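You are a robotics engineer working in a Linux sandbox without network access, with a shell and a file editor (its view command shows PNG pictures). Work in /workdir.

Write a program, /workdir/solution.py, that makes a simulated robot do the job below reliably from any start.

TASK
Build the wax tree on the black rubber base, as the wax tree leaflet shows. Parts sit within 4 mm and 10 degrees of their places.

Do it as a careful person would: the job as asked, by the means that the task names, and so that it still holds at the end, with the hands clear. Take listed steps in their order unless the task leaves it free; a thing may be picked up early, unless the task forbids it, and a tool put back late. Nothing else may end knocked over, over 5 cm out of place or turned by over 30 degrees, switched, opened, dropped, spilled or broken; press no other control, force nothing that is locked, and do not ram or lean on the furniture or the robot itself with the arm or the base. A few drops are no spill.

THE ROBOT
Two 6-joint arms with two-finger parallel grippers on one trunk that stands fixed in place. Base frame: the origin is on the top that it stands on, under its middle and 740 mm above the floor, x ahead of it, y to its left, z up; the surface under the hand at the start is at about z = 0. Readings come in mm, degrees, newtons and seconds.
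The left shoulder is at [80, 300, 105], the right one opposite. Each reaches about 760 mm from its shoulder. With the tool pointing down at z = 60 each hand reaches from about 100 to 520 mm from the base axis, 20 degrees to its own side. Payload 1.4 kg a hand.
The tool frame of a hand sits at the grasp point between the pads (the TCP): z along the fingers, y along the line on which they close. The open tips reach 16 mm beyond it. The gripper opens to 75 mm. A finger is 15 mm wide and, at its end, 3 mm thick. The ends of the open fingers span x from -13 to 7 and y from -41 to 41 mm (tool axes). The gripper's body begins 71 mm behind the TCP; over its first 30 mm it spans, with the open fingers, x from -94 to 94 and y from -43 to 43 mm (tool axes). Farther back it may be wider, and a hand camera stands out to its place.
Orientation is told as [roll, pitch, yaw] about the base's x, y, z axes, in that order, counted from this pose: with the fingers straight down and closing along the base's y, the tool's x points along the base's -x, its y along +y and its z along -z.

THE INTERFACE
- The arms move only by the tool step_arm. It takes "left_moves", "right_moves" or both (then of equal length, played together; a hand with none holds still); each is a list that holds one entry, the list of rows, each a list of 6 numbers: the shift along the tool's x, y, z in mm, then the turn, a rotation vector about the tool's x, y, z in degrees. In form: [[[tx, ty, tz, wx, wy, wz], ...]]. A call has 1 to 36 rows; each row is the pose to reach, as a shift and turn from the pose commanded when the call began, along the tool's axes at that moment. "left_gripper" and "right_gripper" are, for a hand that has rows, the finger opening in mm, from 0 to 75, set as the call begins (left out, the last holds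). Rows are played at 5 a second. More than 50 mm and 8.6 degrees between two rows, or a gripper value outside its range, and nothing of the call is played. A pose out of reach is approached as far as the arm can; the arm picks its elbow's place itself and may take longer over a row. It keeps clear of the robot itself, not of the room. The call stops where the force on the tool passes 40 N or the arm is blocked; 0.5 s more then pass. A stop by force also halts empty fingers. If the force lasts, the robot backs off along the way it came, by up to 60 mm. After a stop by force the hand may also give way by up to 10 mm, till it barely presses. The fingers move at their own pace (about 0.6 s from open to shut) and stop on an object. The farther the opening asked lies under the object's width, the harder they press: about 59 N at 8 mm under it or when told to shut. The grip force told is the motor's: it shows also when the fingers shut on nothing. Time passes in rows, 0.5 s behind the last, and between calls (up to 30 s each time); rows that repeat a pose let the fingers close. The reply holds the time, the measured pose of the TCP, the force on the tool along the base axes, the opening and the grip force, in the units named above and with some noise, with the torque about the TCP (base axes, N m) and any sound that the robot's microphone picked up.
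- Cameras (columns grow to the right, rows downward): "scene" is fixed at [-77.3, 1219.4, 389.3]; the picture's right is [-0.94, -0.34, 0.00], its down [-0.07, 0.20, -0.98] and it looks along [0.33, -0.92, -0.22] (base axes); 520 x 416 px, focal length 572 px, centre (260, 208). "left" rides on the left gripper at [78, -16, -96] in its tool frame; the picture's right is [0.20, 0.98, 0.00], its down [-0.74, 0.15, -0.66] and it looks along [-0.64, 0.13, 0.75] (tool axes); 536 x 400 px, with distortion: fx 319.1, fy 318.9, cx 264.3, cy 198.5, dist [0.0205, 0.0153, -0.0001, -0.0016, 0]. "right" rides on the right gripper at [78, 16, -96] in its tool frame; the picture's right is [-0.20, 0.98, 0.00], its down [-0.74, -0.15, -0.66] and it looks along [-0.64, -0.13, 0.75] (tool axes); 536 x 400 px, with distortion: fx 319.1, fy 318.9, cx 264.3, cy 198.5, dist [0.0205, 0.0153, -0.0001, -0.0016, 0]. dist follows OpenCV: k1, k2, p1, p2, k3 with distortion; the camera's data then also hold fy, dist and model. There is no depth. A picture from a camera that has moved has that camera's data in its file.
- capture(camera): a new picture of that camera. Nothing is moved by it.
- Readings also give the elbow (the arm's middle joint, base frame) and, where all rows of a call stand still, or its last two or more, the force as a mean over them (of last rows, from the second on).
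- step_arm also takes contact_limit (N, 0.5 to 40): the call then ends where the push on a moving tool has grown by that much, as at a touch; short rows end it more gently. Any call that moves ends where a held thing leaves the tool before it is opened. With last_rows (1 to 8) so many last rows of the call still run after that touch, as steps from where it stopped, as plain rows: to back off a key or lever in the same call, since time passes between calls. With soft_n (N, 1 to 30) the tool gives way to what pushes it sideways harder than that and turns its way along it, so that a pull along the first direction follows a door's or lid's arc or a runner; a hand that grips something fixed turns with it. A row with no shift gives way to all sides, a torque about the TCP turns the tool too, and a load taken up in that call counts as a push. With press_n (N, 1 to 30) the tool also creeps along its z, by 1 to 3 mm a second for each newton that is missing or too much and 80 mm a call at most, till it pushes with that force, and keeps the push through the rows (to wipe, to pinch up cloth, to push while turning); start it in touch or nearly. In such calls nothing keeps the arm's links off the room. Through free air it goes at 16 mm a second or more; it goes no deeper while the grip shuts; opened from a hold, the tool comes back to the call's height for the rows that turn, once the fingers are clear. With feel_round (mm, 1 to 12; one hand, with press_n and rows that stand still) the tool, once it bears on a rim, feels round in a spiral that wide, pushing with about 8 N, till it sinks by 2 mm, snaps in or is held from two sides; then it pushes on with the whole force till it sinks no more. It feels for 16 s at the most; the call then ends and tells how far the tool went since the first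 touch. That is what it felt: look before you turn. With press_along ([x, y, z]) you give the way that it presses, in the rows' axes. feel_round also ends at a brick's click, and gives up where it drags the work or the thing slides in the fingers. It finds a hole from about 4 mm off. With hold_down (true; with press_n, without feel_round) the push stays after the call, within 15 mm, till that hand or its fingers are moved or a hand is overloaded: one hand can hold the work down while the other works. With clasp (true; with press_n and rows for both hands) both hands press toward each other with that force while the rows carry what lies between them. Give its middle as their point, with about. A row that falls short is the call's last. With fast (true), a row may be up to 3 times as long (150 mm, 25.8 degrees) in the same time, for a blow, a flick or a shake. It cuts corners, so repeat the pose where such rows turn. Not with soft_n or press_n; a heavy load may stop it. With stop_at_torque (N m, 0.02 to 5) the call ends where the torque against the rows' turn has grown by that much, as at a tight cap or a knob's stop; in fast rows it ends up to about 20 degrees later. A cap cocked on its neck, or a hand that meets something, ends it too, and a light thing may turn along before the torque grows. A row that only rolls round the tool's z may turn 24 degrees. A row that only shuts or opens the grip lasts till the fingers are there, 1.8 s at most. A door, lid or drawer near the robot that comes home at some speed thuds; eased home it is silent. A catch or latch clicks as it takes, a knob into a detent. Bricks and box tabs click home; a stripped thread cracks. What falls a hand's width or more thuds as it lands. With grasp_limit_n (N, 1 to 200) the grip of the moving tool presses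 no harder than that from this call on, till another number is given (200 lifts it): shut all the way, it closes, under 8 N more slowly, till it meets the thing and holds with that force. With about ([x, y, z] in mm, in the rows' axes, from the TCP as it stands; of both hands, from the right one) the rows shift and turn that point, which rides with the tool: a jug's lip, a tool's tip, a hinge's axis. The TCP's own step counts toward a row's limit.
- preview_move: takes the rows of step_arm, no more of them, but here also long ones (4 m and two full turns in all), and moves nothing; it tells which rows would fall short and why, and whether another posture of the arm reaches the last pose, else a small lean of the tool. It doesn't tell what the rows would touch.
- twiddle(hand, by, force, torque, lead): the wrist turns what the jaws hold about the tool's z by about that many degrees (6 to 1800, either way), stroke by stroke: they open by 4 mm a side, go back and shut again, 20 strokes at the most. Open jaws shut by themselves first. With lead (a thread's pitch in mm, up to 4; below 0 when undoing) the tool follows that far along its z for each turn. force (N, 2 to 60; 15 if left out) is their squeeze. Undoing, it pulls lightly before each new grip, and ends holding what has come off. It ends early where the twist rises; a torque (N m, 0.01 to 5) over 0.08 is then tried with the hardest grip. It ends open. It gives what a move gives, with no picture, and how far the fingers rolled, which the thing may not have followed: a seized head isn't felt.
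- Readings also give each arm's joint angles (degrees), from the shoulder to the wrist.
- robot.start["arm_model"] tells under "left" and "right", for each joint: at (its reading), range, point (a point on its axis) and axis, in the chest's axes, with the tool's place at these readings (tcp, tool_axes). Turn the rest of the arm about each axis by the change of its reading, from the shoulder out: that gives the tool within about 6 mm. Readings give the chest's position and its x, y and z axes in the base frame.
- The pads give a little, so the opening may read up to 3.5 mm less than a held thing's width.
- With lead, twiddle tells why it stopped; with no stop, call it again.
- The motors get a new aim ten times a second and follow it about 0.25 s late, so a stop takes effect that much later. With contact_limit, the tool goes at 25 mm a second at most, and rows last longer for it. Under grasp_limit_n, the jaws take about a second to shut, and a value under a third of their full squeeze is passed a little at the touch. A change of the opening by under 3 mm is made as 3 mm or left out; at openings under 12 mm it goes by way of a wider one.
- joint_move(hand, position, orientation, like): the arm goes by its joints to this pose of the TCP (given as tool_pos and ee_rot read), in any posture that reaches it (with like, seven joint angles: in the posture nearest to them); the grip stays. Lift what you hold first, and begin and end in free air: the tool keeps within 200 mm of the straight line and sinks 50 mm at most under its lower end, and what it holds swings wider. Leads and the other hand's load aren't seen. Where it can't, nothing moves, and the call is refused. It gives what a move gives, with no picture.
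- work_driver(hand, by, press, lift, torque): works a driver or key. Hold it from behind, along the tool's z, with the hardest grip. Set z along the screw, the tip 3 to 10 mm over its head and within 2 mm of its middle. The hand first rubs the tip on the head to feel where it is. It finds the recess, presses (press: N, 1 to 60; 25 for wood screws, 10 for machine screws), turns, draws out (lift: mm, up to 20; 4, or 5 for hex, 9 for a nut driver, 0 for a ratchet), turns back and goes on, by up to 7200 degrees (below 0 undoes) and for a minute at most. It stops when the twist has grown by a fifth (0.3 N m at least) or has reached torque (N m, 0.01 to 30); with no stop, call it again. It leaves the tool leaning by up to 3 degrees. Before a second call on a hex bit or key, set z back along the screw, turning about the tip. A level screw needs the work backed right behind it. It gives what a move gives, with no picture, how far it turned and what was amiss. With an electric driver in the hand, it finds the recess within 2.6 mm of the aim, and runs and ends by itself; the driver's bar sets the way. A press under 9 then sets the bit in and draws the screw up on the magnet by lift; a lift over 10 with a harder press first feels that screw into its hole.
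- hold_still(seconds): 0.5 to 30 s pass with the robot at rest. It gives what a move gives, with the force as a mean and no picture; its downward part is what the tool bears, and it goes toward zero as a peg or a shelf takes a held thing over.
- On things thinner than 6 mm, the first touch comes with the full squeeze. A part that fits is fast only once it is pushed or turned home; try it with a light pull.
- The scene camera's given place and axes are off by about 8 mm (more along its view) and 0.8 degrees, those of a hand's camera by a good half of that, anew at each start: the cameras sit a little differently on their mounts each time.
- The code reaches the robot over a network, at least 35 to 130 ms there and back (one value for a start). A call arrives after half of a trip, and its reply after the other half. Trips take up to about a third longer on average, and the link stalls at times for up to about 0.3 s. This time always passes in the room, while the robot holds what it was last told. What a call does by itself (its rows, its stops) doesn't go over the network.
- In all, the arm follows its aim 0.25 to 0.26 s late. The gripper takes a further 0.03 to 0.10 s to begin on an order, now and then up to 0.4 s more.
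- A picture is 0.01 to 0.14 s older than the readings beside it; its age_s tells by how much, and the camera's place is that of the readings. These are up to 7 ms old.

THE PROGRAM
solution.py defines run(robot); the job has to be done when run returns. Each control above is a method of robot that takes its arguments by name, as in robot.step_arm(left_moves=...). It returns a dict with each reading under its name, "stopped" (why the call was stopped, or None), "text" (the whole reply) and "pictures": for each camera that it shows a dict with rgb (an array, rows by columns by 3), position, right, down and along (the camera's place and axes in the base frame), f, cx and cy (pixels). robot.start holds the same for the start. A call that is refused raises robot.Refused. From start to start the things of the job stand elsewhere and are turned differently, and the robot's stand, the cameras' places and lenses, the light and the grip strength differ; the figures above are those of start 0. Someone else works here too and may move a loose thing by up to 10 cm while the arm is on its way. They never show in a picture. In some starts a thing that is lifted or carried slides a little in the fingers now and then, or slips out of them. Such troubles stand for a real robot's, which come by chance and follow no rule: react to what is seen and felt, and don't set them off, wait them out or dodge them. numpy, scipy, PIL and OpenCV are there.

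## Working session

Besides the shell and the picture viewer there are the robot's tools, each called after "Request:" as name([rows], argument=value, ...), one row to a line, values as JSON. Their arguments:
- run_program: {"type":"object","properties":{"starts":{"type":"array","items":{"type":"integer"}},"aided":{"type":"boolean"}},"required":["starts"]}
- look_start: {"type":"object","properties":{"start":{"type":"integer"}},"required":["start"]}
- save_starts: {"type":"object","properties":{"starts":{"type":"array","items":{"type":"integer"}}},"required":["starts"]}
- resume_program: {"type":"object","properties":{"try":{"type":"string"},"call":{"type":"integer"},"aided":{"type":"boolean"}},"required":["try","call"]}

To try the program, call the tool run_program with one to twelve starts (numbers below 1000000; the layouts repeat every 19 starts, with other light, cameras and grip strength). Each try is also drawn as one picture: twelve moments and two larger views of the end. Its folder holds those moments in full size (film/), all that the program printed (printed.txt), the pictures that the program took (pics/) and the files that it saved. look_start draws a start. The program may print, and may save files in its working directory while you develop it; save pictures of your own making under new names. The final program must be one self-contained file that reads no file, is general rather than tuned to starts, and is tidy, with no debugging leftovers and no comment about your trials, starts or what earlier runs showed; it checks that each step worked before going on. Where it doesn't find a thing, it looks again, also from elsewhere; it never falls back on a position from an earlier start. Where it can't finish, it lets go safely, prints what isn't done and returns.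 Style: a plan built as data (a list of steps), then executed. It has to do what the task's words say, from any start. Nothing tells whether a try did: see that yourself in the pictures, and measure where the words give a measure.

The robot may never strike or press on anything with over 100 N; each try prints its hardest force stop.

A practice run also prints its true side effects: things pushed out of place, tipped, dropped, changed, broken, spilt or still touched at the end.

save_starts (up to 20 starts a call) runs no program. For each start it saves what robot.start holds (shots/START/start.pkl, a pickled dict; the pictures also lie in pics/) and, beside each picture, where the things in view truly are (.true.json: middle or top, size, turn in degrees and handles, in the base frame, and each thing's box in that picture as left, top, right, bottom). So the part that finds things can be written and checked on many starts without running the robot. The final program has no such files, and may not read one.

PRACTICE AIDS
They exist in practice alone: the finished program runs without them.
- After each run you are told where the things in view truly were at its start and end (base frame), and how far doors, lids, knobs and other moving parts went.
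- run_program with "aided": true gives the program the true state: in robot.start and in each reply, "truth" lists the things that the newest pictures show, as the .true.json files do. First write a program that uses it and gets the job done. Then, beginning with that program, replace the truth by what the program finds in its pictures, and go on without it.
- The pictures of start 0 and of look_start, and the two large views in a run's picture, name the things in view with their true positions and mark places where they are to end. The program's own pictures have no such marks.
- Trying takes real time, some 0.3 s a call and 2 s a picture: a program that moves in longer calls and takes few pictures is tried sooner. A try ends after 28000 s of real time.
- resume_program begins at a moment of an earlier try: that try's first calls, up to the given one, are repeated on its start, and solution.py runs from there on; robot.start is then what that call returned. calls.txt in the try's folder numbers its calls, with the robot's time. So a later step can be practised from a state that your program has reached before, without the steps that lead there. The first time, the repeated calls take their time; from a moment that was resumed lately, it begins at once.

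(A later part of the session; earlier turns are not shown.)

Request:
run_program(starts=[134,135,136,137,138,139,140,141,142,143,144,145], aided=true)

```text
start 134: the program ran to its end; ended at 1334 s after 1162 calls; force stops 0; side effects: none; picture: runs/070_start134/film.png
truly, at the start (base frame, mm): rubber sprue base middle [365.0, 10.0, 13.0], turned -90.0 degrees; wax sprue button middle [408.0, 95.0, 21.0], turned 163.0 degrees; wax runner wheel middle [198.0, 305.0, 29.0], turned -34.0 degrees; wax ring pattern middle [182.0, -194.0, 24.0], turned -82.0 degrees; wax ring pattern middle [228.0, -188.0, 24.0], turned -82.0 degrees; wax ring pattern middle [273.0, -182.0, 24.0], turned -82.0 degrees; wax ring pattern middle [319.0, -176.0, 24.0], turned -82.0 degrees; wax ring pattern middle [364.0, -170.0, 24.0], turned -82.0 degrees; wax runner wheel middle [154.0, 172.0, 29.0], turned -49.0 degrees; wax crescent pattern middle [175.0, -145.0, 20.0], turned -82.0 degrees; wax crescent pattern middle [221.0, -138.0, 20.0], turned -82.0 degrees; wax crescent pattern middle [267.0, -132.0, 20.0], turned -82.0 degrees; wax crescent pattern middle [312.0, -126.0, 20.0], turned -82.0 degrees; wax crescent pattern middle [358.0, -120.0, 20.0], turned -82.0 degrees; wax runner wheel middle [327.0, 329.0, 29.0], turned 153.0 degrees; wax drop pattern middle [258.0, 176.0, 24.0], turned -94.0 degrees
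truly, at the end (base frame, mm): rubber sprue base middle [365.0, 10.0, 13.0], turned -90.0 degrees; wax sprue button middle [365.0, 10.0, 28.0], turned 145.0 degrees; wax runner wheel middle [366.0, 7.0, 158.0], turned 38.0 degrees; wax ring pattern middle [335.0, 20.0, 60.0], turned -107.0 degrees; wax ring pattern middle [363.0, 41.0, 60.0], turned -173.0 degrees; wax ring pattern middle [395.0, 19.0, 60.0], turned -65.0 degrees; wax ring pattern middle [348.0, -17.0, 60.0], turned 142.0 degrees; wax runner wheel middle [366.0, 7.0, 112.0], turned 34.0 degrees; wax crescent pattern middle [394.0, 18.0, 102.0], turned -66.0 degrees; wax crescent pattern middle [366.0, 41.0, 102.0], turned 179.0 degrees; wax crescent pattern middle [345.0, -14.0, 102.0], turned 141.0 degrees; wax crescent pattern middle [382.0, -16.0, 102.0], turned -148.0 degrees; wax crescent pattern middle [335.0, 21.0, 102.0], turned -107.0 degrees; wax runner wheel middle [366.0, 8.0, 66.0], turned 38.0 degrees; wax drop pattern middle [385.0, -15.0, 151.0], turned -146.0 degrees; wax drop pattern middle [393.0, 20.0, 151.0], turned -68.0 degrees

start 135: the program ran to its end; ended at 1992 s after 1329 calls; force stops 0; side effects: none; picture: runs/070_start135/film.png
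truly, at the start (base frame, mm): rubber sprue base middle [375.0, 365.0, 13.0], turned 49.0 degrees; wax sprue button middle [103.0, 146.0, 21.0], turned 23.0 degrees; wax ring pattern middle [282.0, 132.0, 24.0], turned -83.0 degrees; wax ring pattern middle [327.0, 137.0, 24.0], turned -83.0 degrees; wax ring pattern middle [373.0, 143.0, 24.0], turned -83.0 degrees; wax ring pattern middle [419.0, 148.0, 24.0], turned -83.0 degrees; wax ring pattern middle [464.0, 153.0, 24.0], turned -83.0 degrees; wax runner wheel middle [295.0, 592.0, 29.0], turned -88.0 degrees; wax crescent pattern middle [322.0, 187.0, 20.0], turned -83.0 degrees; wax crescent pattern middle [413.0, 198.0, 20.0], turned -83.0 degrees; wax runner wheel middle [416.0, 628.0, 29.0], turned -83.0 degrees; wax drop pattern middle [283.0, 492.0, 24.0], turned -90.0 degrees; wax drop pattern middle [329.0, 492.0, 24.0], turned -90.0 degrees; wax drop pattern middle [421.0, 492.0, 24.0], turned -90.0 degrees; wax drop pattern middle [467.0, 492.0, 24.0], turned -90.0 degrees; wax star pattern middle [244.0, 67.0, 24.0], turned -43.0 degrees
truly, at the end (base frame, mm): rubber sprue base middle [375.0, 365.0, 13.0], turned 49.0 degrees; wax crescent pattern middle [402.0, 382.0, 102.0], turned -57.0 degrees; wax runner wheel middle [373.0, 365.0, 158.0], turned -93.0 degrees; wax drop pattern middle [400.0, 345.0, 151.0], turned -130.0 degrees; wax drop pattern middle [369.0, 396.0, 151.0], turned -166.0 degrees; wax star pattern middle [375.0, 365.0, 199.0], turned 15.0 degrees; copper hook middle [238.0, -290.0, 38.0], turned -90.0 degrees; copper hook middle [238.0, -230.0, 38.0], turned -90.0 degrees; hook block middle [225.0, -260.0, 10.0], turned -90.0 degrees; sprue block middle [225.0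, 370.0, 9.0], turned -90.0 degrees; plating rack frame middle [390.0, -260.0, 108.0], turned -90.0 degrees; wide pattern board middle [371.0, 168.0, 7.0], turned -83.0 degrees; slotted stock block middle [350.0, -493.0, 7.0], turned -90.0 degrees; narrow pattern board middle [375.0, 492.0, 7.0], turned -90.0 degrees; pronged bar middle [350.0, -86.0, 9.0], turned 0.0 degrees; pronged bar middle [324.0, 28.0, 9.0], turned -8.0 degrees

start 136: the program ran to its end; ended at 1421 s after 1290 calls; force stops 0; side effects: none; picture: runs/070_start136/film.png
truly, at the start (base frame, mm): rubber sprue base middle [374.0, -38.0, 13.0], turned -166.0 degrees; wax sprue button middle [156.0, -22.0, 21.0], turned -140.0 degrees; wax runner wheel middle [168.0, 272.0, 29.0], turned -138.0 degrees; wax ring pattern middle [209.0, -282.0, 24.0], turned -82.0 degrees; wax ring pattern middle [254.0, -275.0, 24.0], turned -82.0 degrees; wax ring pattern middle [300.0, -269.0, 24.0], turned -82.0 degrees; wax ring pattern middle [345.0, -262.0, 24.0], turned -82.0 degrees; wax ring pattern middle [391.0, -255.0, 24.0], turned -82.0 degrees; wax runner wheel middle [371.0, 263.0, 29.0], turned 75.0 degrees; wax crescent pattern middle [292.0, -219.0, 20.0], turned -82.0 degrees; wax crescent pattern middle [338.0, -212.0, 20.0], turned -82.0 degrees; wax crescent pattern middle [383.0, -206.0, 20.0], turned -82.0 degrees; wax runner wheel middle [535.0, 275.0, 29.0], turned -109.0 degrees; wax drop pattern middle [169.0, 88.0, 24.0], turned -92.0 degrees; wax drop pattern middle [215.0, 87.0, 24.0], turned -92.0 degrees; wax drop pattern middle [260.0, 85.0, 24.0], turned -92.0 degrees
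truly, at the end (base frame, mm): rubber sprue base middle [375.0, -37.0, 13.0], turned -166.0 degrees; wax sprue button middle [374.0, -37.0, 28.0], turned 144.0 degrees; wax runner wheel middle [375.0, -34.0, 158.0], turned 170.0 degrees; wax ring pattern middle [405.0, -34.0, 60.0], turned 101.0 degrees; wax ring pattern middle [351.0, -58.0, 60.0], turned -50.0 degrees; wax ring pattern middle [387.0, -65.0, 60.0], turned 24.0 degrees; wax runner wheel middle [377.0, -37.0, 66.0], turned 97.0 degrees; wax crescent pattern middle [405.0, -33.0, 102.0], turned -78.0 degrees; wax crescent pattern middle [352.0, -59.0, 102.0], turned -45.0 degrees; wax crescent pattern middle [380.0, -6.0, 102.0], turned 171.0 degrees; wax crescent pattern middle [388.0, -65.0, 102.0], turned -154.0 degrees; wax runner wheel middle [372.0, -36.0, 112.0], turned -118.0 degrees; wax drop pattern middle [390.0, -65.0, 151.0], turned -155.0 degrees; wax drop pattern middle [405.0, -33.0, 151.0], turned -83.0 degrees; wax drop pattern middle [345.0, -24.0, 151.0], turned -122.0 degrees; wax drop pattern middle [352.0, -59.0, 151.0], turned -48.0 degrees

start 137: the program ran to its end; ended at 1447 s after 1087 calls; force stops 0; side effects: none; picture: runs/070_start137/film.png
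truly, at the start (base frame, mm): rubber sprue base middle [373.0, 230.0, 13.0], turned 76.0 degrees; wax sprue button middle [322.0, 585.0, 21.0], turned 32.0 degrees; wax runner wheel middle [32.0, 469.0, 29.0], turned -107.0 degrees; wax ring pattern middle [247.0, 29.0, 24.0], turned -82.0 degrees; wax ring pattern middle [293.0, 35.0, 24.0], turned -82.0 degrees; wax ring pattern middle [339.0, 42.0, 24.0], turned -82.0 degrees; wax ring pattern middle [384.0, 48.0, 24.0], turned -82.0 degrees; wax ring pattern middle [430.0, 54.0, 24.0], turned -82.0 degrees; wax runner wheel middle [312.0, 513.0, 29.0], turned -99.0 degrees; wax crescent pattern middle [241.0, 79.0, 20.0], turned -82.0 degrees; wax crescent pattern middle [423.0, 104.0, 20.0], turned -82.0 degrees; wax runner wheel middle [449.0, 561.0, 29.0], turned 12.0 degrees; wax drop pattern middle [165.0, 403.0, 24.0], turned -100.0 degrees; wax drop pattern middle [210.0, 395.0, 24.0], turned -100.0 degrees; wax drop pattern middle [255.0, 387.0, 24.0], turned -100.0 degrees; wax drop pattern middle [301.0, 379.0, 24.0], turned -100.0 degrees
truly, at the end (base frame, mm): rubber sprue base middle [373.0, 230.0, 13.0], turned 76.0 degrees; wax sprue button middle [374.0, 230.0, 28.0], turned -67.0 degrees; wax runner wheel middle [375.0, 228.0, 112.0], turned 30.0 degrees; wax ring pattern middle [404.0, 235.0, 60.0], turned -83.0 degrees; wax ring pattern middle [378.0, 261.0, 60.0], turned -10.0 degrees; wax ring pattern middle [346.0, 245.0, 60.0], turned 64.0 degrees; wax ring pattern middle [351.0, 209.0, 60.0], turned -41.0 degrees; wax runner wheel middle [371.0, 232.0, 66.0], turned -117.0 degrees; wax crescent pattern middle [377.0, 261.0, 102.0], turned -7.0 degrees; wax crescent pattern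 middle [403.0, 238.0, 102.0], turned 100.0 degrees; wax crescent pattern middle [345.0, 243.0, 102.0], turned 66.0 degrees; wax crescent pattern middle [352.0, 208.0, 102.0], turned -40.0 degrees; wax runner wheel middle [372.0, 228.0, 158.0], turned -46.0 degrees; wax drop pattern middle [350.0, 209.0, 151.0], turned 132.0 degrees; wax drop pattern middle [389.0, 202.0, 151.0], turned -153.0 degrees; wax drop pattern middle [403.0, 236.0, 151.0], turned 98.0 degrees

start 138: the program ran to its end; ended at 1823 s after 1430 calls; force stops 1, the hardest at 40 N; side effects: none; picture: runs/070_start138/film.png
truly, at the start (base frame, mm): rubber sprue base middle [339.0, -26.0, 13.0], turned 97.0 degrees; wax runner wheel middle [152.0, 191.0, 29.0], turned 18.0 degrees; wax ring pattern middle [257.0, -242.0, 24.0], turned -90.0 degrees; wax ring pattern middle [303.0, -242.0, 24.0], turned -90.0 degrees; wax ring pattern middle [349.0, -242.0, 24.0], turned -90.0 degrees; wax ring pattern middle [395.0, -242.0, 24.0], turned -90.0 degrees; wax ring pattern middle [441.0, -243.0, 24.0], turned -90.0 degrees; wax runner wheel middle [285.0, 278.0, 29.0], turned -67.0 degrees; wax crescent pattern middle [258.0, -192.0, 20.0], turned -90.0 degrees; wax crescent pattern middle [304.0, -192.0, 20.0], turned -90.0 degrees; wax crescent pattern middle [350.0, -192.0, 20.0], turned -90.0 degrees; wax crescent pattern middle [396.0, -192.0, 20.0], turned -90.0 degrees; wax crescent pattern middle [442.0, -193.0, 20.0], turned -90.0 degrees; wax runner wheel middle [489.0, 296.0, 29.0], turned -104.0 degrees; wax drop pattern middle [249.0, 126.0, 24.0], turned -89.0 degrees; wax drop pattern middle [295.0, 126.0, 24.0], turned -89.0 degrees
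truly, at the end (base frame, mm): rubber sprue base middle [339.0, -26.0, 13.0], turned 97.0 degrees; wax sprue button middle [339.0, -26.0, 28.0], turned -48.0 degrees; wax runner wheel middle [336.0, -28.0, 158.0], turned -34.0 degrees; wax ring pattern middle [368.0, -16.0, 60.0], turned -69.0 degrees; wax ring pattern middle [338.0, 5.0, 60.0], turned 0.0 degrees; wax runner wheel middle [337.0, -29.0, 66.0], turned -35.0 degrees; wax crescent pattern middle [367.0, -17.0, 102.0], turned -70.0 degrees; wax crescent pattern middle [319.0, -50.0, 102.0], turned 143.0 degrees; wax crescent pattern middle [339.0, 5.0, 102.0], turned 176.0 degrees; wax crescent pattern middle [355.0, -52.0, 102.0], turned -143.0 degrees; wax crescent pattern middle [309.0, -15.0, 102.0], turned -111.0 degrees; wax runner wheel middle [338.0, -23.0, 112.0], turned 177.0 degrees; wax drop pattern middle [357.0, -50.0, 151.0], turned -142.0 degrees; wax drop pattern middle [367.0, -15.0, 151.0], turned -70.0 degrees; wax drop pattern middle [320.0, -53.0, 151.0], turned -36.0 degrees; wax drop pattern middle [307.0, -16.0, 151.0], turned -107.0 degrees

start 139: the program ran to its end; ended at 1660 s after 1175 calls; force stops 0; side effects: none; picture: runs/070_start139/film.png
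truly, at the start (base frame, mm): rubber sprue base middle [356.0, 237.0, 13.0], turned -124.0 degrees; wax runner wheel middle [128.0, 481.0, 29.0], turned 130.0 degrees; wax ring pattern middle [170.0, 29.0, 24.0], turned -80.0 degrees; wax ring pattern middle [216.0, 37.0, 24.0], turned -80.0 degrees; wax ring pattern middle [261.0, 45.0, 24.0], turned -80.0 degrees; wax ring pattern middle [306.0, 53.0, 24.0], turned -80.0 degrees; wax ring pattern middle [352.0, 61.0, 24.0], turned -80.0 degrees; wax runner wheel middle [345.0, 567.0, 29.0], turned -156.0 degrees; wax crescent pattern middle [162.0, 79.0, 20.0], turned -80.0 degrees; wax crescent pattern middle [207.0, 87.0, 20.0], turned -80.0 degrees; wax crescent pattern middle [253.0, 94.0, 20.0], turned -80.0 degrees; wax crescent pattern middle [298.0, 102.0, 20.0], turned -80.0 degrees; wax crescent pattern middle [343.0, 110.0, 20.0], turned -80.0 degrees; wax runner wheel middle [476.0, 535.0, 29.0], turned -129.0 degrees; wax drop pattern middle [273.0, 380.0, 24.0], turned -93.0 degrees; wax drop pattern middle [319.0, 378.0, 24.0], turned -93.0 degrees
truly, at the end (base frame, mm): rubber sprue base middle [356.0, 237.0, 13.0], turned -124.0 degrees; wax runner wheel middle [358.0, 237.0, 66.0], turned 97.0 degrees; wax ring pattern middle [362.0, 267.0, 60.0], turned -12.0 degrees; wax ring pattern middle [386.0, 240.0, 60.0], turned -87.0 degrees; wax ring pattern middle [368.0, 208.0, 60.0], turned 27.0 degrees; wax ring pattern middle [331.0, 217.0, 60.0], turned -43.0 degrees; wax ring pattern middle [328.0, 252.0, 60.0], turned 61.0 degrees; wax runner wheel middle [356.0, 240.0, 112.0], turned 170.0 degrees; wax crescent pattern middle [333.0, 214.0, 102.0], turned -42.0 degrees; wax crescent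 pattern middle [359.0, 267.0, 102.0], turned -11.0 degrees; wax crescent pattern middle [386.0, 241.0, 102.0], turned -84.0 degrees; wax crescent pattern middle [367.0, 209.0, 102.0], turned 26.0 degrees; wax crescent pattern middle [328.0, 252.0, 102.0], turned 62.0 degrees; wax runner wheel middle [356.0, 240.0, 158.0], turned 171.0 degrees; wax drop pattern middle [369.0, 209.0, 151.0], turned -154.0 degrees; wax drop pattern middle [327.0, 249.0, 151.0], turned -116.0 degrees

start 140: the program ran to its end; ended at 1448 s after 1151 calls; force stops 0; side effects: none; picture: runs/070_start140/film.png
truly, at the start (base frame, mm): rubber sprue base middle [290.0, 70.0, 13.0], turned -90.0 degrees; wax ring pattern middle [200.0, -142.0, 24.0], turned -72.0 degrees; wax ring pattern middle [244.0, -128.0, 24.0], turned -72.0 degrees; wax ring pattern middle [288.0, -114.0, 24.0], turned -72.0 degrees; wax ring pattern middle [331.0, -101.0, 24.0], turned -72.0 degrees; wax ring pattern middle [375.0, -87.0, 24.0], turned -72.0 degrees; wax runner wheel middle [400.0, 88.0, 29.0], turned -83.0 degrees; wax crescent pattern middle [185.0, -94.0, 20.0], turned -72.0 degrees; wax crescent pattern middle [229.0, -81.0, 20.0], turned -72.0 degrees; wax crescent pattern middle [273.0, -67.0, 20.0], turned -72.0 degrees; wax crescent pattern middle [316.0, -53.0, 20.0], turned -72.0 degrees; wax crescent pattern middle [360.0, -39.0, 20.0], turned -72.0 degrees; wax runner wheel middle [476.0, 370.0, 29.0], turned -112.0 degrees; wax drop pattern middle [262.0, 222.0, 24.0], turned -100.0 degrees; wax drop pattern middle [307.0, 214.0, 24.0], turned -100.0 degrees; wax drop pattern middle [353.0, 207.0, 24.0], turned -100.0 degrees
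truly, at the end (base frame, mm): rubber sprue base middle [290.0, 70.0, 13.0], turned -90.0 degrees; wax sprue button middle [290.0, 70.0, 28.0], turned 107.0 degrees; wax runner wheel middle [287.0, 71.0, 66.0], turned -120.0 degrees; wax ring pattern middle [263.0, 85.0, 60.0], turned -121.0 degrees; wax ring pattern middle [268.0, 48.0, 60.0], turned -48.0 degrees; wax ring pattern middle [304.0, 40.0, 60.0], turned -156.0 degrees; wax runner wheel middle [287.0, 67.0, 112.0], turned -48.0 degrees; wax crescent pattern middle [266.0, 49.0, 102.0], turned -47.0 degrees; wax crescent pattern middle [263.0, 85.0, 102.0], turned -120.0 degrees; wax runner wheel middle [290.0, 72.0, 158.0], turned 167.0 degrees; wax drop pattern middle [298.0, 98.0, 151.0], turned -15.0 degrees; wax drop pattern middle [268.0, 49.0, 151.0], turned -55.0 degrees; wax drop pattern middle [301.0, 41.0, 151.0], turned 24.0 degrees; wax drop pattern middle [322.0, 71.0, 151.0], turned -87.0 degrees; wax star pattern middle [290.0, 69.0, 199.0], turned -49.0 degrees; pronged bar middle [300.0, -330.0, 9.0], turned 0.0 degrees

start 141: the program ran to its end; ended at 1703 s after 1308 calls; force stops 0; side effects: none; picture: runs/070_start141/film.png
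truly, at the start (base frame, mm): rubber sprue base middle [377.0, 256.0, 13.0], turned 135.0 degrees; wax runner wheel middle [358.0, 563.0, 29.0], turned -80.0 degrees; wax ring pattern middle [130.0, 64.0, 24.0], turned -101.0 degrees; wax ring pattern middle [175.0, 56.0, 24.0], turned -101.0 degrees; wax ring pattern middle [220.0, 48.0, 24.0], turned -101.0 degrees; wax ring pattern middle [265.0, 39.0, 24.0], turned -101.0 degrees; wax ring pattern middle [311.0, 31.0, 24.0], turned -101.0 degrees; wax runner wheel middle [140.0, 556.0, 29.0], turned -177.0 degrees; wax crescent pattern middle [139.0, 114.0, 20.0], turned -101.0 degrees; wax crescent pattern middle [184.0, 105.0, 20.0], turned -101.0 degrees; wax crescent pattern middle [229.0, 97.0, 20.0], turned -101.0 degrees; wax crescent pattern middle [275.0, 88.0, 20.0], turned -101.0 degrees; wax crescent pattern middle [320.0, 80.0, 20.0], turned -101.0 degrees; wax runner wheel middle [497.0, 541.0, 29.0], turned -14.0 degrees; wax drop pattern middle [260.0, 413.0, 24.0], turned -89.0 degrees; wax drop pattern middle [306.0, 414.0, 24.0], turned -89.0 degrees
truly, at the end (base frame, mm): rubber sprue base middle [377.0, 256.0, 13.0], turned 135.0 degrees; wax runner wheel middle [374.0, 257.0, 112.0], turned -110.0 degrees; wax ring pattern middle [348.0, 265.0, 60.0], turned 74.0 degrees; wax ring pattern middle [394.0, 230.0, 60.0], turned 37.0 degrees; wax ring pattern middle [359.0, 230.0, 60.0], turned -43.0 degrees; wax runner wheel middle [378.0, 253.0, 66.0], turned 34.0 degrees; wax crescent pattern middle [357.0, 232.0, 102.0], turned -40.0 degrees; wax crescent pattern middle [394.0, 230.0, 102.0], turned 34.0 degrees; wax crescent pattern middle [406.0, 265.0, 102.0], turned -76.0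 degrees; wax crescent pattern middle [348.0, 266.0, 102.0], turned 72.0 degrees; wax crescent pattern middle [376.0, 286.0, 102.0], turned 3.0 degrees; wax runner wheel middle [375.0, 254.0, 158.0], turned -38.0 degrees; wax drop pattern middle [348.0, 267.0, 151.0], turned -111.0 degrees; wax drop pattern middle [405.0, 265.0, 151.0], turned -76.0 degrees; wax drop pattern middle [359.0, 230.0, 151.0], turned -41.0 degrees; wax drop pattern middle [378.0, 287.0, 151.0], turned -7.0 degrees

start 142: the program ran to its end; ended at 2250 s after 1561 calls; force stops 0; side effects: none; picture: runs/070_start142/film.png
truly, at the start (base frame, mm): rubber sprue base middle [349.0, 256.0, 13.0], turned 74.0 degrees; wax sprue button middle [271.0, 239.0, 9.0], turned -104.0 degrees; wax runner wheel middle [137.0, 475.0, 29.0], turned 146.0 degrees; wax ring pattern middle [271.0, 60.0, 24.0], turned -90.0 degrees; wax ring pattern middle [317.0, 60.0, 24.0], turned -90.0 degrees; wax ring pattern middle [363.0, 61.0, 24.0], turned -90.0 degrees; wax ring pattern middle [409.0, 61.0, 24.0], turned -90.0 degrees; wax ring pattern middle [455.0, 61.0, 24.0], turned -90.0 degrees; wax runner wheel middle [250.0, 499.0, 29.0], turned -46.0 degrees; wax crescent pattern middle [271.0, 110.0, 20.0], turned -90.0 degrees; wax crescent pattern middle [317.0, 110.0, 20.0], turned -90.0 degrees; wax crescent pattern middle [363.0, 111.0, 20.0], turned -90.0 degrees; wax crescent pattern middle [409.0, 111.0, 20.0], turned -90.0 degrees; wax crescent pattern middle [455.0, 111.0, 20.0], turned -90.0 degrees; wax runner wheel middle [413.0, 585.0, 29.0], turned 151.0 degrees; wax drop pattern middle [248.0, 388.0, 24.0], turned -83.0 degrees
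truly, at the end (base frame, mm): rubber sprue base middle [349.0, 255.0, 13.0], turned 74.0 degrees; wax sprue button middle [349.0, 256.0, 28.0], turned -106.0 degrees; wax runner wheel middle [347.0, 253.0, 112.0], turned -36.0 degrees; wax ring pattern middle [379.0, 263.0, 60.0], turned -76.0 degrees; wax ring pattern middle [351.0, 286.0, 60.0], turned -7.0 degrees; wax ring pattern middle [320.0, 264.0, 60.0], turned 74.0 degrees; wax runner wheel middle [347.0, 256.0, 66.0], turned -111.0 degrees; wax crescent pattern middle [379.0, 265.0, 102.0], turned -73.0 degrees; wax crescent pattern middle [320.0, 265.0, 102.0], turned 72.0 degrees; wax crescent pattern middle [348.0, 287.0, 102.0], turned -5.0 degrees; wax runner wheel middle [352.0, 256.0, 158.0], turned 105.0 degrees; wax drop pattern middle [349.0, 285.0, 151.0], turned -178.0 degrees; wax drop pattern middle [319.0, 268.0, 151.0], turned 76.0 degrees; wax drop pattern middle [379.0, 261.0, 151.0], turned -77.0 degrees; wax drop pattern middle [331.0, 229.0, 151.0], turned 140.0 degrees; wax star pattern middle [350.0, 255.0, 199.0], turned 106.0 degrees

start 143: the program ran to its end; ended at 1378 s after 1148 calls; force stops 0; side effects: none; picture: runs/070_start143/film.png
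truly, at the start (base frame, mm): rubber sprue base middle [424.0, -14.0, 13.0], turned 165.0 degrees; wax sprue button middle [128.0, -64.0, 21.0], turned -172.0 degrees; wax runner wheel middle [215.0, 311.0, 29.0], turned 51.0 degrees; wax ring pattern middle [256.0, -217.0, 24.0], turned -87.0 degrees; wax ring pattern middle [302.0, -215.0, 24.0], turned -87.0 degrees; wax ring pattern middle [348.0, -213.0, 24.0], turned -87.0 degrees; wax ring pattern middle [394.0, -211.0, 24.0], turned -87.0 degrees; wax ring pattern middle [440.0, -208.0, 24.0], turned -87.0 degrees; wax runner wheel middle [176.0, 154.0, 29.0], turned -105.0 degrees; wax crescent pattern middle [254.0, -167.0, 20.0], turned -87.0 degrees; wax crescent pattern middle [300.0, -165.0, 20.0], turned -87.0 degrees; wax crescent pattern middle [346.0, -163.0, 20.0], turned -87.0 degrees; wax crescent pattern middle [391.0, -161.0, 20.0], turned -87.0 degrees; wax crescent pattern middle [437.0, -159.0, 20.0], turned -87.0 degrees; wax runner wheel middle [304.0, 30.0, 29.0], turned 98.0 degrees; wax drop pattern middle [376.0, 167.0, 24.0], turned -100.0 degrees
truly, at the end (base frame, mm): rubber sprue base middle [424.0, -14.0, 13.0], turned 165.0 degrees; wax runner wheel middle [427.0, -13.0, 158.0], turned 100.0 degrees; wax ring pattern middle [403.0, -36.0, 60.0], turned 137.0 degrees; wax ring pattern middle [438.0, -42.0, 60.0], turned -152.0 degrees; wax ring pattern middle [397.0, 0.0, 60.0], turned -113.0 degrees; wax runner wheel middle [425.0, -10.0, 112.0], turned 173.0 degrees; wax crescent pattern middle [455.0, -8.0, 102.0], turned -80.0 degrees; wax crescent pattern middle [403.0, -36.0, 102.0], turned 142.0 degrees; wax crescent pattern middle [439.0, -41.0, 102.0], turned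 31.0 degrees; wax crescent pattern middle [396.0, -2.0, 102.0], turned -111.0 degrees; wax crescent pattern middle [428.0, 17.0, 102.0], turned -10.0 degrees; wax runner wheel middle [427.0, -13.0, 66.0], turned 101.0 degrees; wax drop pattern middle [454.0, -8.0, 151.0], turned -81.0 degrees; wax drop pattern middle [440.0, -42.0, 151.0], turned -150.0 degrees; wax drop pattern middle [397.0, 1.0, 151.0], turned -117.0 degrees; wax drop pattern middle [402.0, -36.0, 151.0], turned -46.0 degrees

start 144: the program ran to its end; ended at 1389 s after 1117 calls; force stops 0; side effects: none; picture: runs/070_start144/film.png
truly, at the start (base frame, mm): rubber sprue base middle [334.0, -17.0, 13.0], turned 18.0 degrees; wax sprue button middle [122.0, -23.0, 21.0], turned -92.0 degrees; wax runner wheel middle [100.0, 132.0, 29.0], turned 34.0 degrees; wax ring pattern middle [208.0, -306.0, 24.0], turned -67.0 degrees; wax ring pattern middle [250.0, -288.0, 24.0], turned -67.0 degrees; wax ring pattern middle [293.0, -270.0, 24.0], turned -67.0 degrees; wax ring pattern middle [335.0, -253.0, 24.0], turned -67.0 degrees; wax ring pattern middle [378.0, -235.0, 24.0], turned -67.0 degrees; wax runner wheel middle [281.0, 264.0, 29.0], turned 96.0 degrees; wax crescent pattern middle [189.0, -260.0, 20.0], turned -67.0 degrees; wax crescent pattern middle [231.0, -242.0, 20.0], turned -67.0 degrees; wax crescent pattern middle [274.0, -224.0, 20.0], turned -67.0 degrees; wax crescent pattern middle [316.0, -207.0, 20.0], turned -67.0 degrees; wax crescent pattern middle [358.0, -189.0, 20.0], turned -67.0 degrees; wax runner wheel middle [407.0, 283.0, 29.0], turned 159.0 degrees; wax drop pattern middle [258.0, 100.0, 24.0], turned -90.0 degrees
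truly, at the end (base frame, mm): rubber sprue base middle [334.0, -17.0, 13.0], turned 18.0 degrees; wax runner wheel middle [332.0, -19.0, 158.0], turned -37.0 degrees; wax ring pattern middle [304.0, -7.0, 60.0], turned -107.0 degrees; wax runner wheel middle [337.0, -16.0, 66.0], turned 107.0 degrees; wax crescent pattern middle [352.0, -42.0, 102.0], turned 33.0 degrees; wax crescent pattern middle [363.0, -7.0, 102.0], turned 108.0 degrees; wax crescent pattern middle [315.0, -42.0, 102.0], turned -36.0 degrees; wax crescent pattern middle [304.0, -7.0, 102.0], turned -108.0 degrees; wax runner wheel middle [337.0, -16.0, 112.0], turned 108.0 degrees; wax drop pattern middle [351.0, -42.0, 151.0], turned -144.0 degrees; wax drop pattern middle [315.0, -42.0, 151.0], turned -36.0 degrees; wax drop pattern middle [362.0, -6.0, 151.0], turned 111.0 degrees; wax drop pattern middle [304.0, -5.0, 151.0], turned -104.0 degrees; wax drop pattern middle [334.0, 14.0, 151.0], turned 0.0 degrees; wax star pattern middle [334.0, -17.0, 199.0], turned -143.0 degrees; wide pattern board middle [285.0, -247.0, 7.0], turned -67.0 degrees

start 145: the program ran to its end; ended at 1315 s after 1136 calls; force stops 0; side effects: none; picture: runs/070_start145/film.png
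truly, at the start (base frame, mm): rubber sprue base middle [343.0, -28.0, 13.0], turned -34.0 degrees; wax sprue button middle [463.0, -49.0, 21.0], turned 102.0 degrees; wax runner wheel middle [80.0, 148.0, 29.0], turned 94.0 degrees; wax ring pattern middle [215.0, -285.0, 24.0], turned -66.0 degrees; wax ring pattern middle [257.0, -266.0, 24.0], turned -66.0 degrees; wax ring pattern middle [299.0, -247.0, 24.0], turned -66.0 degrees; wax ring pattern middle [341.0, -228.0, 24.0], turned -66.0 degrees; wax ring pattern middle [383.0, -209.0, 24.0], turned -66.0 degrees; wax runner wheel middle [323.0, 281.0, 29.0], turned 12.0 degrees; wax crescent pattern middle [237.0, -220.0, 20.0], turned -66.0 degrees; wax crescent pattern middle [278.0, -201.0, 20.0], turned -66.0 degrees; wax crescent pattern middle [320.0, -182.0, 20.0], turned -66.0 degrees; wax crescent pattern middle [362.0, -163.0, 20.0], turned -66.0 degrees; wax runner wheel middle [580.0, 247.0, 29.0], turned -88.0 degrees; wax drop pattern middle [365.0, 145.0, 24.0], turned -87.0 degrees; wax drop pattern middle [411.0, 147.0, 24.0], turned -87.0 degrees
truly, at the end (base frame, mm): rubber sprue base middle [343.0, -28.0, 13.0], turned -34.0 degrees; wax runner wheel middle [343.0, -31.0, 112.0], turned 13.0 degrees; wax ring pattern middle [314.0, -44.0, 60.0], turned -58.0 degrees; wax runner wheel middle [343.0, -31.0, 66.0], turned 13.0 degrees; wax crescent pattern middle [316.0, -44.0, 102.0], turned -58.0 degrees; wax runner wheel middle [340.0, -26.0, 158.0], turned -133.0 degrees; wax drop pattern middle [374.0, -30.0, 151.0], turned -95.0 degrees; wax drop pattern middle [318.0, -8.0, 151.0], turned -130.0 degrees; wax drop pattern middle [350.0, -58.0, 151.0], turned 8.0 degrees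; wax drop pattern middle [314.0, -44.0, 151.0], turned -62.0 degrees; wax drop pattern middle [357.0, 1.0, 151.0], turned -27.0 degrees; wax star pattern middle [342.0, -28.0, 199.0], turned -131.0 degrees; wide pattern board middle [290.0, -223.0, 7.0], turned -66.0 degrees; pronged bar middle [350.0, -374.0, 9.0], turned 0.0 degrees; pronged bar middle [350.0, -430.0, 9.0], turned 0.0 degrees; narrow pattern board middle [321.0, 143.0, 7.0], turned -87.0 degrees
```

```bash
cd /workdir/dev; cat > ds.sh <<'E'
#!/bin/sh
for d in /workdir/runs/$(printf %03d $1)_start*; do echo "== ${d##*start}: drops $(grep -c '!! DROP' $d/printed.txt) $(grep -E 'Not done|stands as|Traceback' $d/printed.txt | tr '\n' ' ')"; grep TREE $d/printed.txt | tail -1; grep 'Trying' $d/printed.txt | grep -v 'on purpose' | cut -c1-110 | sort | uniq -c; done
E
sh ds.sh 70; OMP_NUM_THREADS=1 python judge.py 70
```

```text
== 134: drops 5 The wax tree stands as the leaflet shows it. 
TREE bu -0/0 | wh +1/0 | ri -1/8 -1/7 -3/7 +3/8 +5/0 | wh -4/1 | cr +8/0 +1/0 +3/0 -1/0 -1/0 | wh -0/0 | dr -5/6 +3/0 +0/0 -2/0 +1/0 | st +1/0
      3 Trying again: the drop is not where it should be.
== 135: drops 5 The wax tree stands as the leaflet shows it. 
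TREE bu +0/1 | wh -1/0 | ri +0/0 +2/0 -2/0 +0/0 +1/7 | wh +0/1 | cr +0/0 +0/0 +0/0 +1/0 -2/1 | wh -0/1 | dr +1/0 -0/0 +3/7 +5/6 -0/0 | st -0/0
      1 Trying again: no way is seen to set the crescents into the second wheel.
      1 Trying again: the wheel is not where it should be.
== 136: drops 5 The wax tree stands as the leaflet shows it. 
TREE bu -0/0 | wh -2/0 | ri -1/0 +4/0 -2/0 -1/0 -3/0 | wh +2/0 | cr +1/0 -1/0 +3/0 +0/1 -1/0 | wh +1/0 | dr -2/0 +0/6 -1/0 +2/0 -5/7 | st +1/0
      1 Trying again: the crescent sits badly in the hand.
== 137: drops 5 The wax tree stands as the leaflet shows it. 
TREE bu -0/0 | wh -0/0 | ri +4/1 -0/0 -2/0 -0/1 +2/1 | wh +3/0 | cr -0/4 -1/1 +0/0 +2/5 +0/0 | wh -1/0 | dr -1/4 +1/7 +0/5 -2/0 -5/5 | st +1/0
== 138: drops 5 The wax tree stands as the leaflet shows it. 
TREE bu +0/0 | wh -1/0 | ri -1/7 +2/0 -2/0 +1/0 -1/1 | wh -4/0 | cr -0/0 +1/0 +4/0 +5/7 -1/0 | wh +2/0 | dr -3/6 -0/0 +0/1 +1/0 -2/7 | st +2/0
      1 Trying again: stopped in row 1 (right hand): the force on the tool passed its limit at 40 N (the readings are 
      2 Trying again: the fingers did not close on the ring.
== 139: drops 5 The wax tree stands as the leaflet shows it. 
TREE bu -0/0 | wh -1/0 | ri +4/8 +2/0 -3/0 -1/1 +1/0 | wh +0/0 | cr +4/7 +0/0 -2/0 +1/7 -0/0 | wh +2/0 | dr +3/2 -1/0 +2/0 -4/7 +1/8 | st +1/0
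      1 Trying again: the wheel is not where it should be.
== 140: drops 5 The wax tree stands as the leaflet shows it. 
TREE bu -0/0 | wh +1/0 | ri +1/0 -1/0 -0/0 -0/0 +1/1 | wh +1/0 | cr +5/8 +1/0 +2/1 -0/0 +1/1 | wh -1/0 | dr +3/7 -4/5 -0/5 -3/4 -2/5 | st -1/0
      1 Trying again: the drop is not where it should be.
      1 Trying again: the drop sits badly in the hand.
== 141: drops 5 The wax tree stands as the leaflet shows it. 
TREE bu +0/2 | wh -1/1 | ri +5/7 +5/6 -4/9 +3/0 +0/7 | wh +1/1 | cr -2/5 -0/0 -2/0 +4/8 +1/0 | wh +0/2 | dr -3/7 -1/7 -1/0 +5/8 -0/0 | st -0/1
      1 Trying again: stopped in row 1 (left hand): the held thing left the tool; the commanded pose is now the measur
      1 Trying again: the star sits badly in the hand.
== 142: drops 5 The wax tree stands as the leaflet shows it. 
TREE bu -0/0 | wh +1/0 | ri -4/8 -4/0 -1/0 -4/0 +4/8 | wh +2/0 | cr -4/8 +0/0 -2/1 -1/0 -1/0 | wh -1/0 | dr +0/1 +0/0 +0/7 +4/8 +7/7 | st -0/0
      1 Trying again: the drop sits badly in the hand.
== 143: drops 5 The wax tree stands as the leaflet shows it. 
TREE bu -0/0 | wh -0/0 | ri -0/7 -1/0 +1/0 +1/0 -0/0 | wh -0/0 | cr +4/8 +4/0 +2/0 -1/0 -3/0 | wh -0/0 | dr +2/5 -2/0 +1/1 -1/8 -2/0 | st +1/0
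== 144: drops 5 The wax tree stands as the leaflet shows it. 
TREE bu -0/0 | wh -2/0 | ri -1/0 +1/0 -1/0 +3/0 +3/8 | wh +0/0 | cr -0/0 -3/0 -0/0 +7/7 -0/0 | wh -1/0 | dr +4/8 +2/0 +1/0 +4/8 +1/0 | st +0/0
== 145: drops 5 The wax tree stands as the leaflet shows it. 
TREE bu +0/0 | wh -1/0 | ri +1/1 +4/9 -1/0 -1/1 +0/6 | wh -1/0 | cr +1/0 +1/6 +2/8 -0/8 -2/7 | wh -2/0 | dr -0/0 -2/7 +2/7 -2/4 +9/4 | st -0/0
      1 Trying again: stopped in row 7 (left hand): the held thing left the tool; the commanded pose is now the measur
070_start134 wh2 -4/0 | wh3 +0/0 | ri -4/8 -3/8 +5/8 +5/0 -1/8 | cr -1/0 -2/0 +8/0 +1/0 +3/0 | dr -4/8
070_start135 wh2 +1/0 | wh3 +1/0 | ri +0/0 +2/0 -2/0 +1/0 +1/7 | cr +0/0 +0/0 +0/0 +1/0 -2/0 | dr +1/0 -1/0
070_start136 wh2 +1/0 | wh3 +1/0 | ri -3/0 -1/0 +4/0 -3/0 -1/0 | cr +1/0 +0/0 +4/0 +1/0 -1/0 | dr -1/7 -1/1 -1/8
070_start137 wh2 +3/0 | wh3 -1/0 | ri +4/0 -1/0 -2/0 -1/0 +1/0 | cr +2/5 +0/1 -2/5 -1/1 +0/0 | dr -2/5
070_start138 wh2 -4/0 | wh3 +1/0 | ri +0/0 -3/8 +2/0 -1/0 +1/0 | cr +2/0 +4/0 +5/7 -1/0 +0/0 | dr +0/1 +0/0
070_start139 wh2 +1/0 | wh3 +2/0 | ri +4/8 +2/0 -4/0 -1/0 +0/0 | cr +4/7 +0/7 -2/0 -1/7 +0/0 | dr +0/8 -1/3 +1/8
070_start140 wh2 +0/0 | wh3 -1/0 | ri +0/7 +0/7 +1/7 +1/0 -1/0 | cr +1/4 +5/8 +1/4 +2/0 +0/0 | dr -6/5 -2/8 +3/7
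070_start141 wh2 +0/0 | wh3 +0/0 | ri -5/8 +3/0 +4/8 +4/8 +4/8 | cr -2/5 +0/0 -2/4 +5/8 +2/0 | dr -2/0 -1/0
070_start142 wh2 +3/0 | wh3 +0/0 | ri -4/8 -2/0 -1/0 -4/0 +5/8 | cr -2/0 -1/0 -1/0 -5/8 +0/0 | dr +5/8 +7/7
070_start143 wh2 +0/0 | wh3 -1/0 | ri +0/0 -1/7 -1/0 +2/0 +2/0 | cr +5/0 +2/0 -1/0 -3/0 +4/8 | dr -1/0
070_start144 wh2 +1/0 | wh3 +0/0 | ri +4/8 -1/0 +1/0 -1/0 +2/0 | cr +0/0 -3/0 +0/0 +2/7 +0/0 | dr +1/1
070_start145 wh2 +0/0 | wh3 -2/0 | ri +1/7 +1/0 +4/8 -1/7 -1/3 | cr +1/0 +0/7 +1/8 -2/8 -3/7 | dr +2/7 +3/5
```

```bash
cd /workdir/dev; grep -E "^TREE|STRAIGHT|^PICK|Trying" ../runs/070_start142/printed.txt | sed -E 's/^TREE.*\| (wh [^|]*\| dr)/TREE \1/' | tail -42 | cut -c1-130; grep -E "^TREE|STRAIGHT|^PICK|Trying" ../runs/070_start134/printed.txt | sed -E 's/^TREE.*\| (wh [^|]*\| cr)/TREE \1/' | sed -n 25,70p | cut -c1-130
```

```text
PICK 920 left drop(115.8,546.2,3.6 y44 l94.0 e4 m0) width 17 tilt 66
Trying again: the drop sits badly in the hand.
TREE wh -1/0 | dr +1/1
TREE wh -1/0 | dr +1/1
PICK 954 left drop(117.5,536.7,0.3 y73 l85.2 e5 m0) width 17 tilt 59
TREE wh +3/0 | dr -1/2 +4/4
PICK 1017 left drop(336.8,398.3,4.9 y97 l0.4 e10 m0) width 6 tilt 20
TREE wh +3/0 | dr +1/6 +1/0 -4/8
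PICK 1058 left drop(291.1,393.1,5.0 y97 l0.2 e13 m0) width 6 tilt 20
Trying again: dropped on purpose.
TREE wh +3/0 | dr +1/6 +1/0 -4/8
TREE wh +3/0 | dr +1/6 +1/0 -4/8
TREE wh +3/0 | dr +1/6 +0/0 -4/8
TREE wh +3/0 | dr +1/6 +0/0 -4/8
PICK 1133 left drop(327.4,332.9,-2.4 y-108 l88.0 e2 m0) width 18.304447863196856 tilt -67
TREE wh +3/0 | dr +1/6 +0/0 -4/8
PICK 1164 left drop(315.6,265.2,132.6 y68 l8.0 e16 m0) width 6 tilt 30
TREE wh +8/0 | dr -6/7 +10/7 +1/3
STRAIGHTEN 1235 wheel [ 0.43 -0.07  0.34  7.98]
PICK 1235 left wheel(345.4,255.8,129.5 y5 l0.3 e14 m0) width 19 tilt 30
STRAIGHTENED 1278 wheel [ 0.23 -0.2   0.09  0.81]
TREE wh +1/0 | dr -5/7 +11/7 +1/5
PICK 1278 left drop(111.2,534.0,3.4 y70 l89.0 e6 m0) width 17 tilt 57
TREE wh +0/0 | dr -4/7 +11/7 +1/7 -1/0
PICK 1370 left drop(383.0,404.4,4.9 y97 l0.4 e19 m0) width 6 tilt 25
TREE wh -0/0 | dr +4/8 +0/1 +11/7 +5/5 +0/2
STRAIGHTEN 1421 drop [ 0.35 -0.05  6.94 11.3 ]
PICK 1421 left drop(375.9,263.9,132.5 y117 l6.9 e18 m0) width 6 tilt 41
STRAIGHTENED 1443 drop [ 0.37 -0.58  4.93 -1.04]
TREE wh -0/0 | dr +11/8 +0/1 -1/5 +5/8 +7/0
STRAIGHTEN 1443 drop [ 0.73 -0.51  7.55 11.01]
PICK 1443 left drop(326.5,231.9,132.2 y152 l7.5 e17 m0) width 6 tilt 38
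STRAIGHTENED 1466 drop [ 0.2  -0.41  0.66  0.3 ]
TREE wh -1/0 | dr +0/1 +0/0 -0/7 +4/8 +7/0
TREE wh -1/0 | dr +0/1 +0/0 -0/7 +4/8 +7/0
PICK 1466 left star(189.7,-4.9,0.1 y53 l0.2 e8 m0) width 7 tilt 30
Trying again: dropped on purpose.
TREE wh -0/0 | dr +0/1 +0/0 -0/7 +4/8 +7/0
PICK 1490 left star(228.3,45.2,10.9 y-171 l99.4 e2 m0) width 41.50689779756631 tilt -99
TREE wh -0/0 | dr +0/1 +0/0 -0/7 +4/8 +7/0
PICK 1510 left star(240.8,500.7,12.8 y-111 l101.7 e3 m0) width 30 tilt 74
TREE wh -1/0 | dr +0/1 +0/0 +0/7 +4/8 +7/7 | st -0/0
PICK 429 left crescent(180.1,-144.4,5.0 y97 l0.2 e9 m0) width 6 tilt 30
TREE wh -1/0 | cr +0/1
PICK 472 right crescent(271.2,-132.2,5.0 y98 l0.4 e16 m0) width 6 tilt 30
TREE wh -1/0 | cr +0/0 -1/1
PICK 507 right crescent(225.6,-138.4,5.0 y97 l0.3 e12 m0) width 6 tilt 35
Trying again: dropped on purpose.
TREE wh -1/0 | cr +0/0 -1/0
PICK 532 right crescent(226.1,-136.6,5.0 y98 l0.3 e2 m0) width 6 tilt 35
TREE wh -1/0 | cr +0/0 -0/4 -1/0
PICK 564 right crescent(362.4,-120.3,5.0 y98 l0.4 e11 m0) width 6 tilt 30
TREE wh -1/0 | cr +0/0 -0/4 +3/0 -1/0
PICK 601 right crescent(316.8,-126.2,5.0 y98 l0.4 e14 m0) width 6 tilt 30
TREE wh -1/0 | cr +0/0 -0/4 +3/0 -1/0 -0/0
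TREE wh -1/0 | cr +0/0 -0/4 +3/0 -1/0 -0/0
PICK 640 left wheel(204.9,307.9,0.1 y2 l0.1 e4 m0) width 19 tilt 20
Trying again: dropped on purpose.
TREE wh -1/0 | cr +0/0 -0/4 +3/0 -1/0 -0/0
PICK 663 left wheel(204.4,307.9,0.0 y2 l0.0 e2 m0) width 19 tilt 20
TREE wh -1/0 | cr +0/0 -0/4 +3/0 -1/0 -1/0 | wh -1/0
TREE wh -1/0 | cr +0/0 -0/4 +3/0 -1/0 -1/0 | wh -1/0
PICK 709 right drop(263.0,175.5,5.0 y86 l0.3 e10 m0) width 6 tilt 35
Trying again: dropped on purpose.
TREE wh -1/0 | cr +0/0 -0/4 +3/0 -1/0 -1/0 | wh -1/0
PICK 738 right drop(262.9,175.3,5.0 y85 l0.1 e2 m0) width 6 tilt 35
TREE wh -1/0 | cr +0/0 +2/1 +3/0 -1/0 -0/0 | wh -1/0 | dr -2/6
PICK 792 left drop(446.6,162.3,5.0 y85 l0.1 e9 m0) width 6 tilt 35
Trying again: dropped on purpose.
TREE wh -1/0 | cr +0/0 +0/0 +3/0 -1/0 -0/0 | wh -1/0 | dr -2/6
PICK 817 left drop(428.3,125.6,1.5 y92 l89.2 e2 m0) width 37.78804850676727 tilt 89
Trying again: the drop is not where it should be.
TREE wh -1/0 | cr +0/0 +0/0 +3/0 -1/0 -0/0 | wh -1/0 | dr -2/6
PICK 828 left drop(376.8,87.9,2.1 y-105 l88.7 e2 m0) width 25.918313287621174 tilt -74
Trying again: the drop is not where it should be.
TREE wh -5/1 | cr +0/0 +0/0 +3/0 -1/0 -0/0 | wh -4/0 | dr -2/6
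STRAIGHTEN 839 wheel [ 0.07 -0.11  0.18 -4.46]
PICK 839 left wheel(368.3,9.4,129.6 y69 l0.3 e13 m0) width 19 tilt 35
STRAIGHTENED 861 wheel [ 0.46 -0.27  0.16 -1.31]
TREE wh -5/0 | cr +8/0 +1/0 +3/0 -2/2 -0/0 | wh -1/0 | dr -2/6
PICK 861 left drop(376.8,88.4,3.3 y-84 l91.9 e3 m0) width 37.778926780828954 tilt -92
Trying again: the drop is not where it should be.
TREE wh -4/0 | cr +8/0 +1/0 +3/0 -2/2 -0/0 | wh -0/0 | dr -2/6
TREE wh -4/0 | cr +8/0 +1/0 +3/0 -1/2 -0/0 | wh -0/0 | dr -4/4
PICK 885 left drop(305.8,94.3,3.2 y89 l95.3 e2 m0) width 24.10086947716252 tilt 95
TREE wh -4/0 | cr +8/0 +1/0 +3/0 -1/2 -0/0 | wh -0/0 | dr -4/4
PICK 915 left drop(142.8,126.5,5.6 y90 l94.8 e5 m0) width 17 tilt 68
TREE wh -4/0 | cr +8/0 +1/0 +3/0 -1/1 -0/0 | wh +0/0 | dr -4/8 -0/1
```

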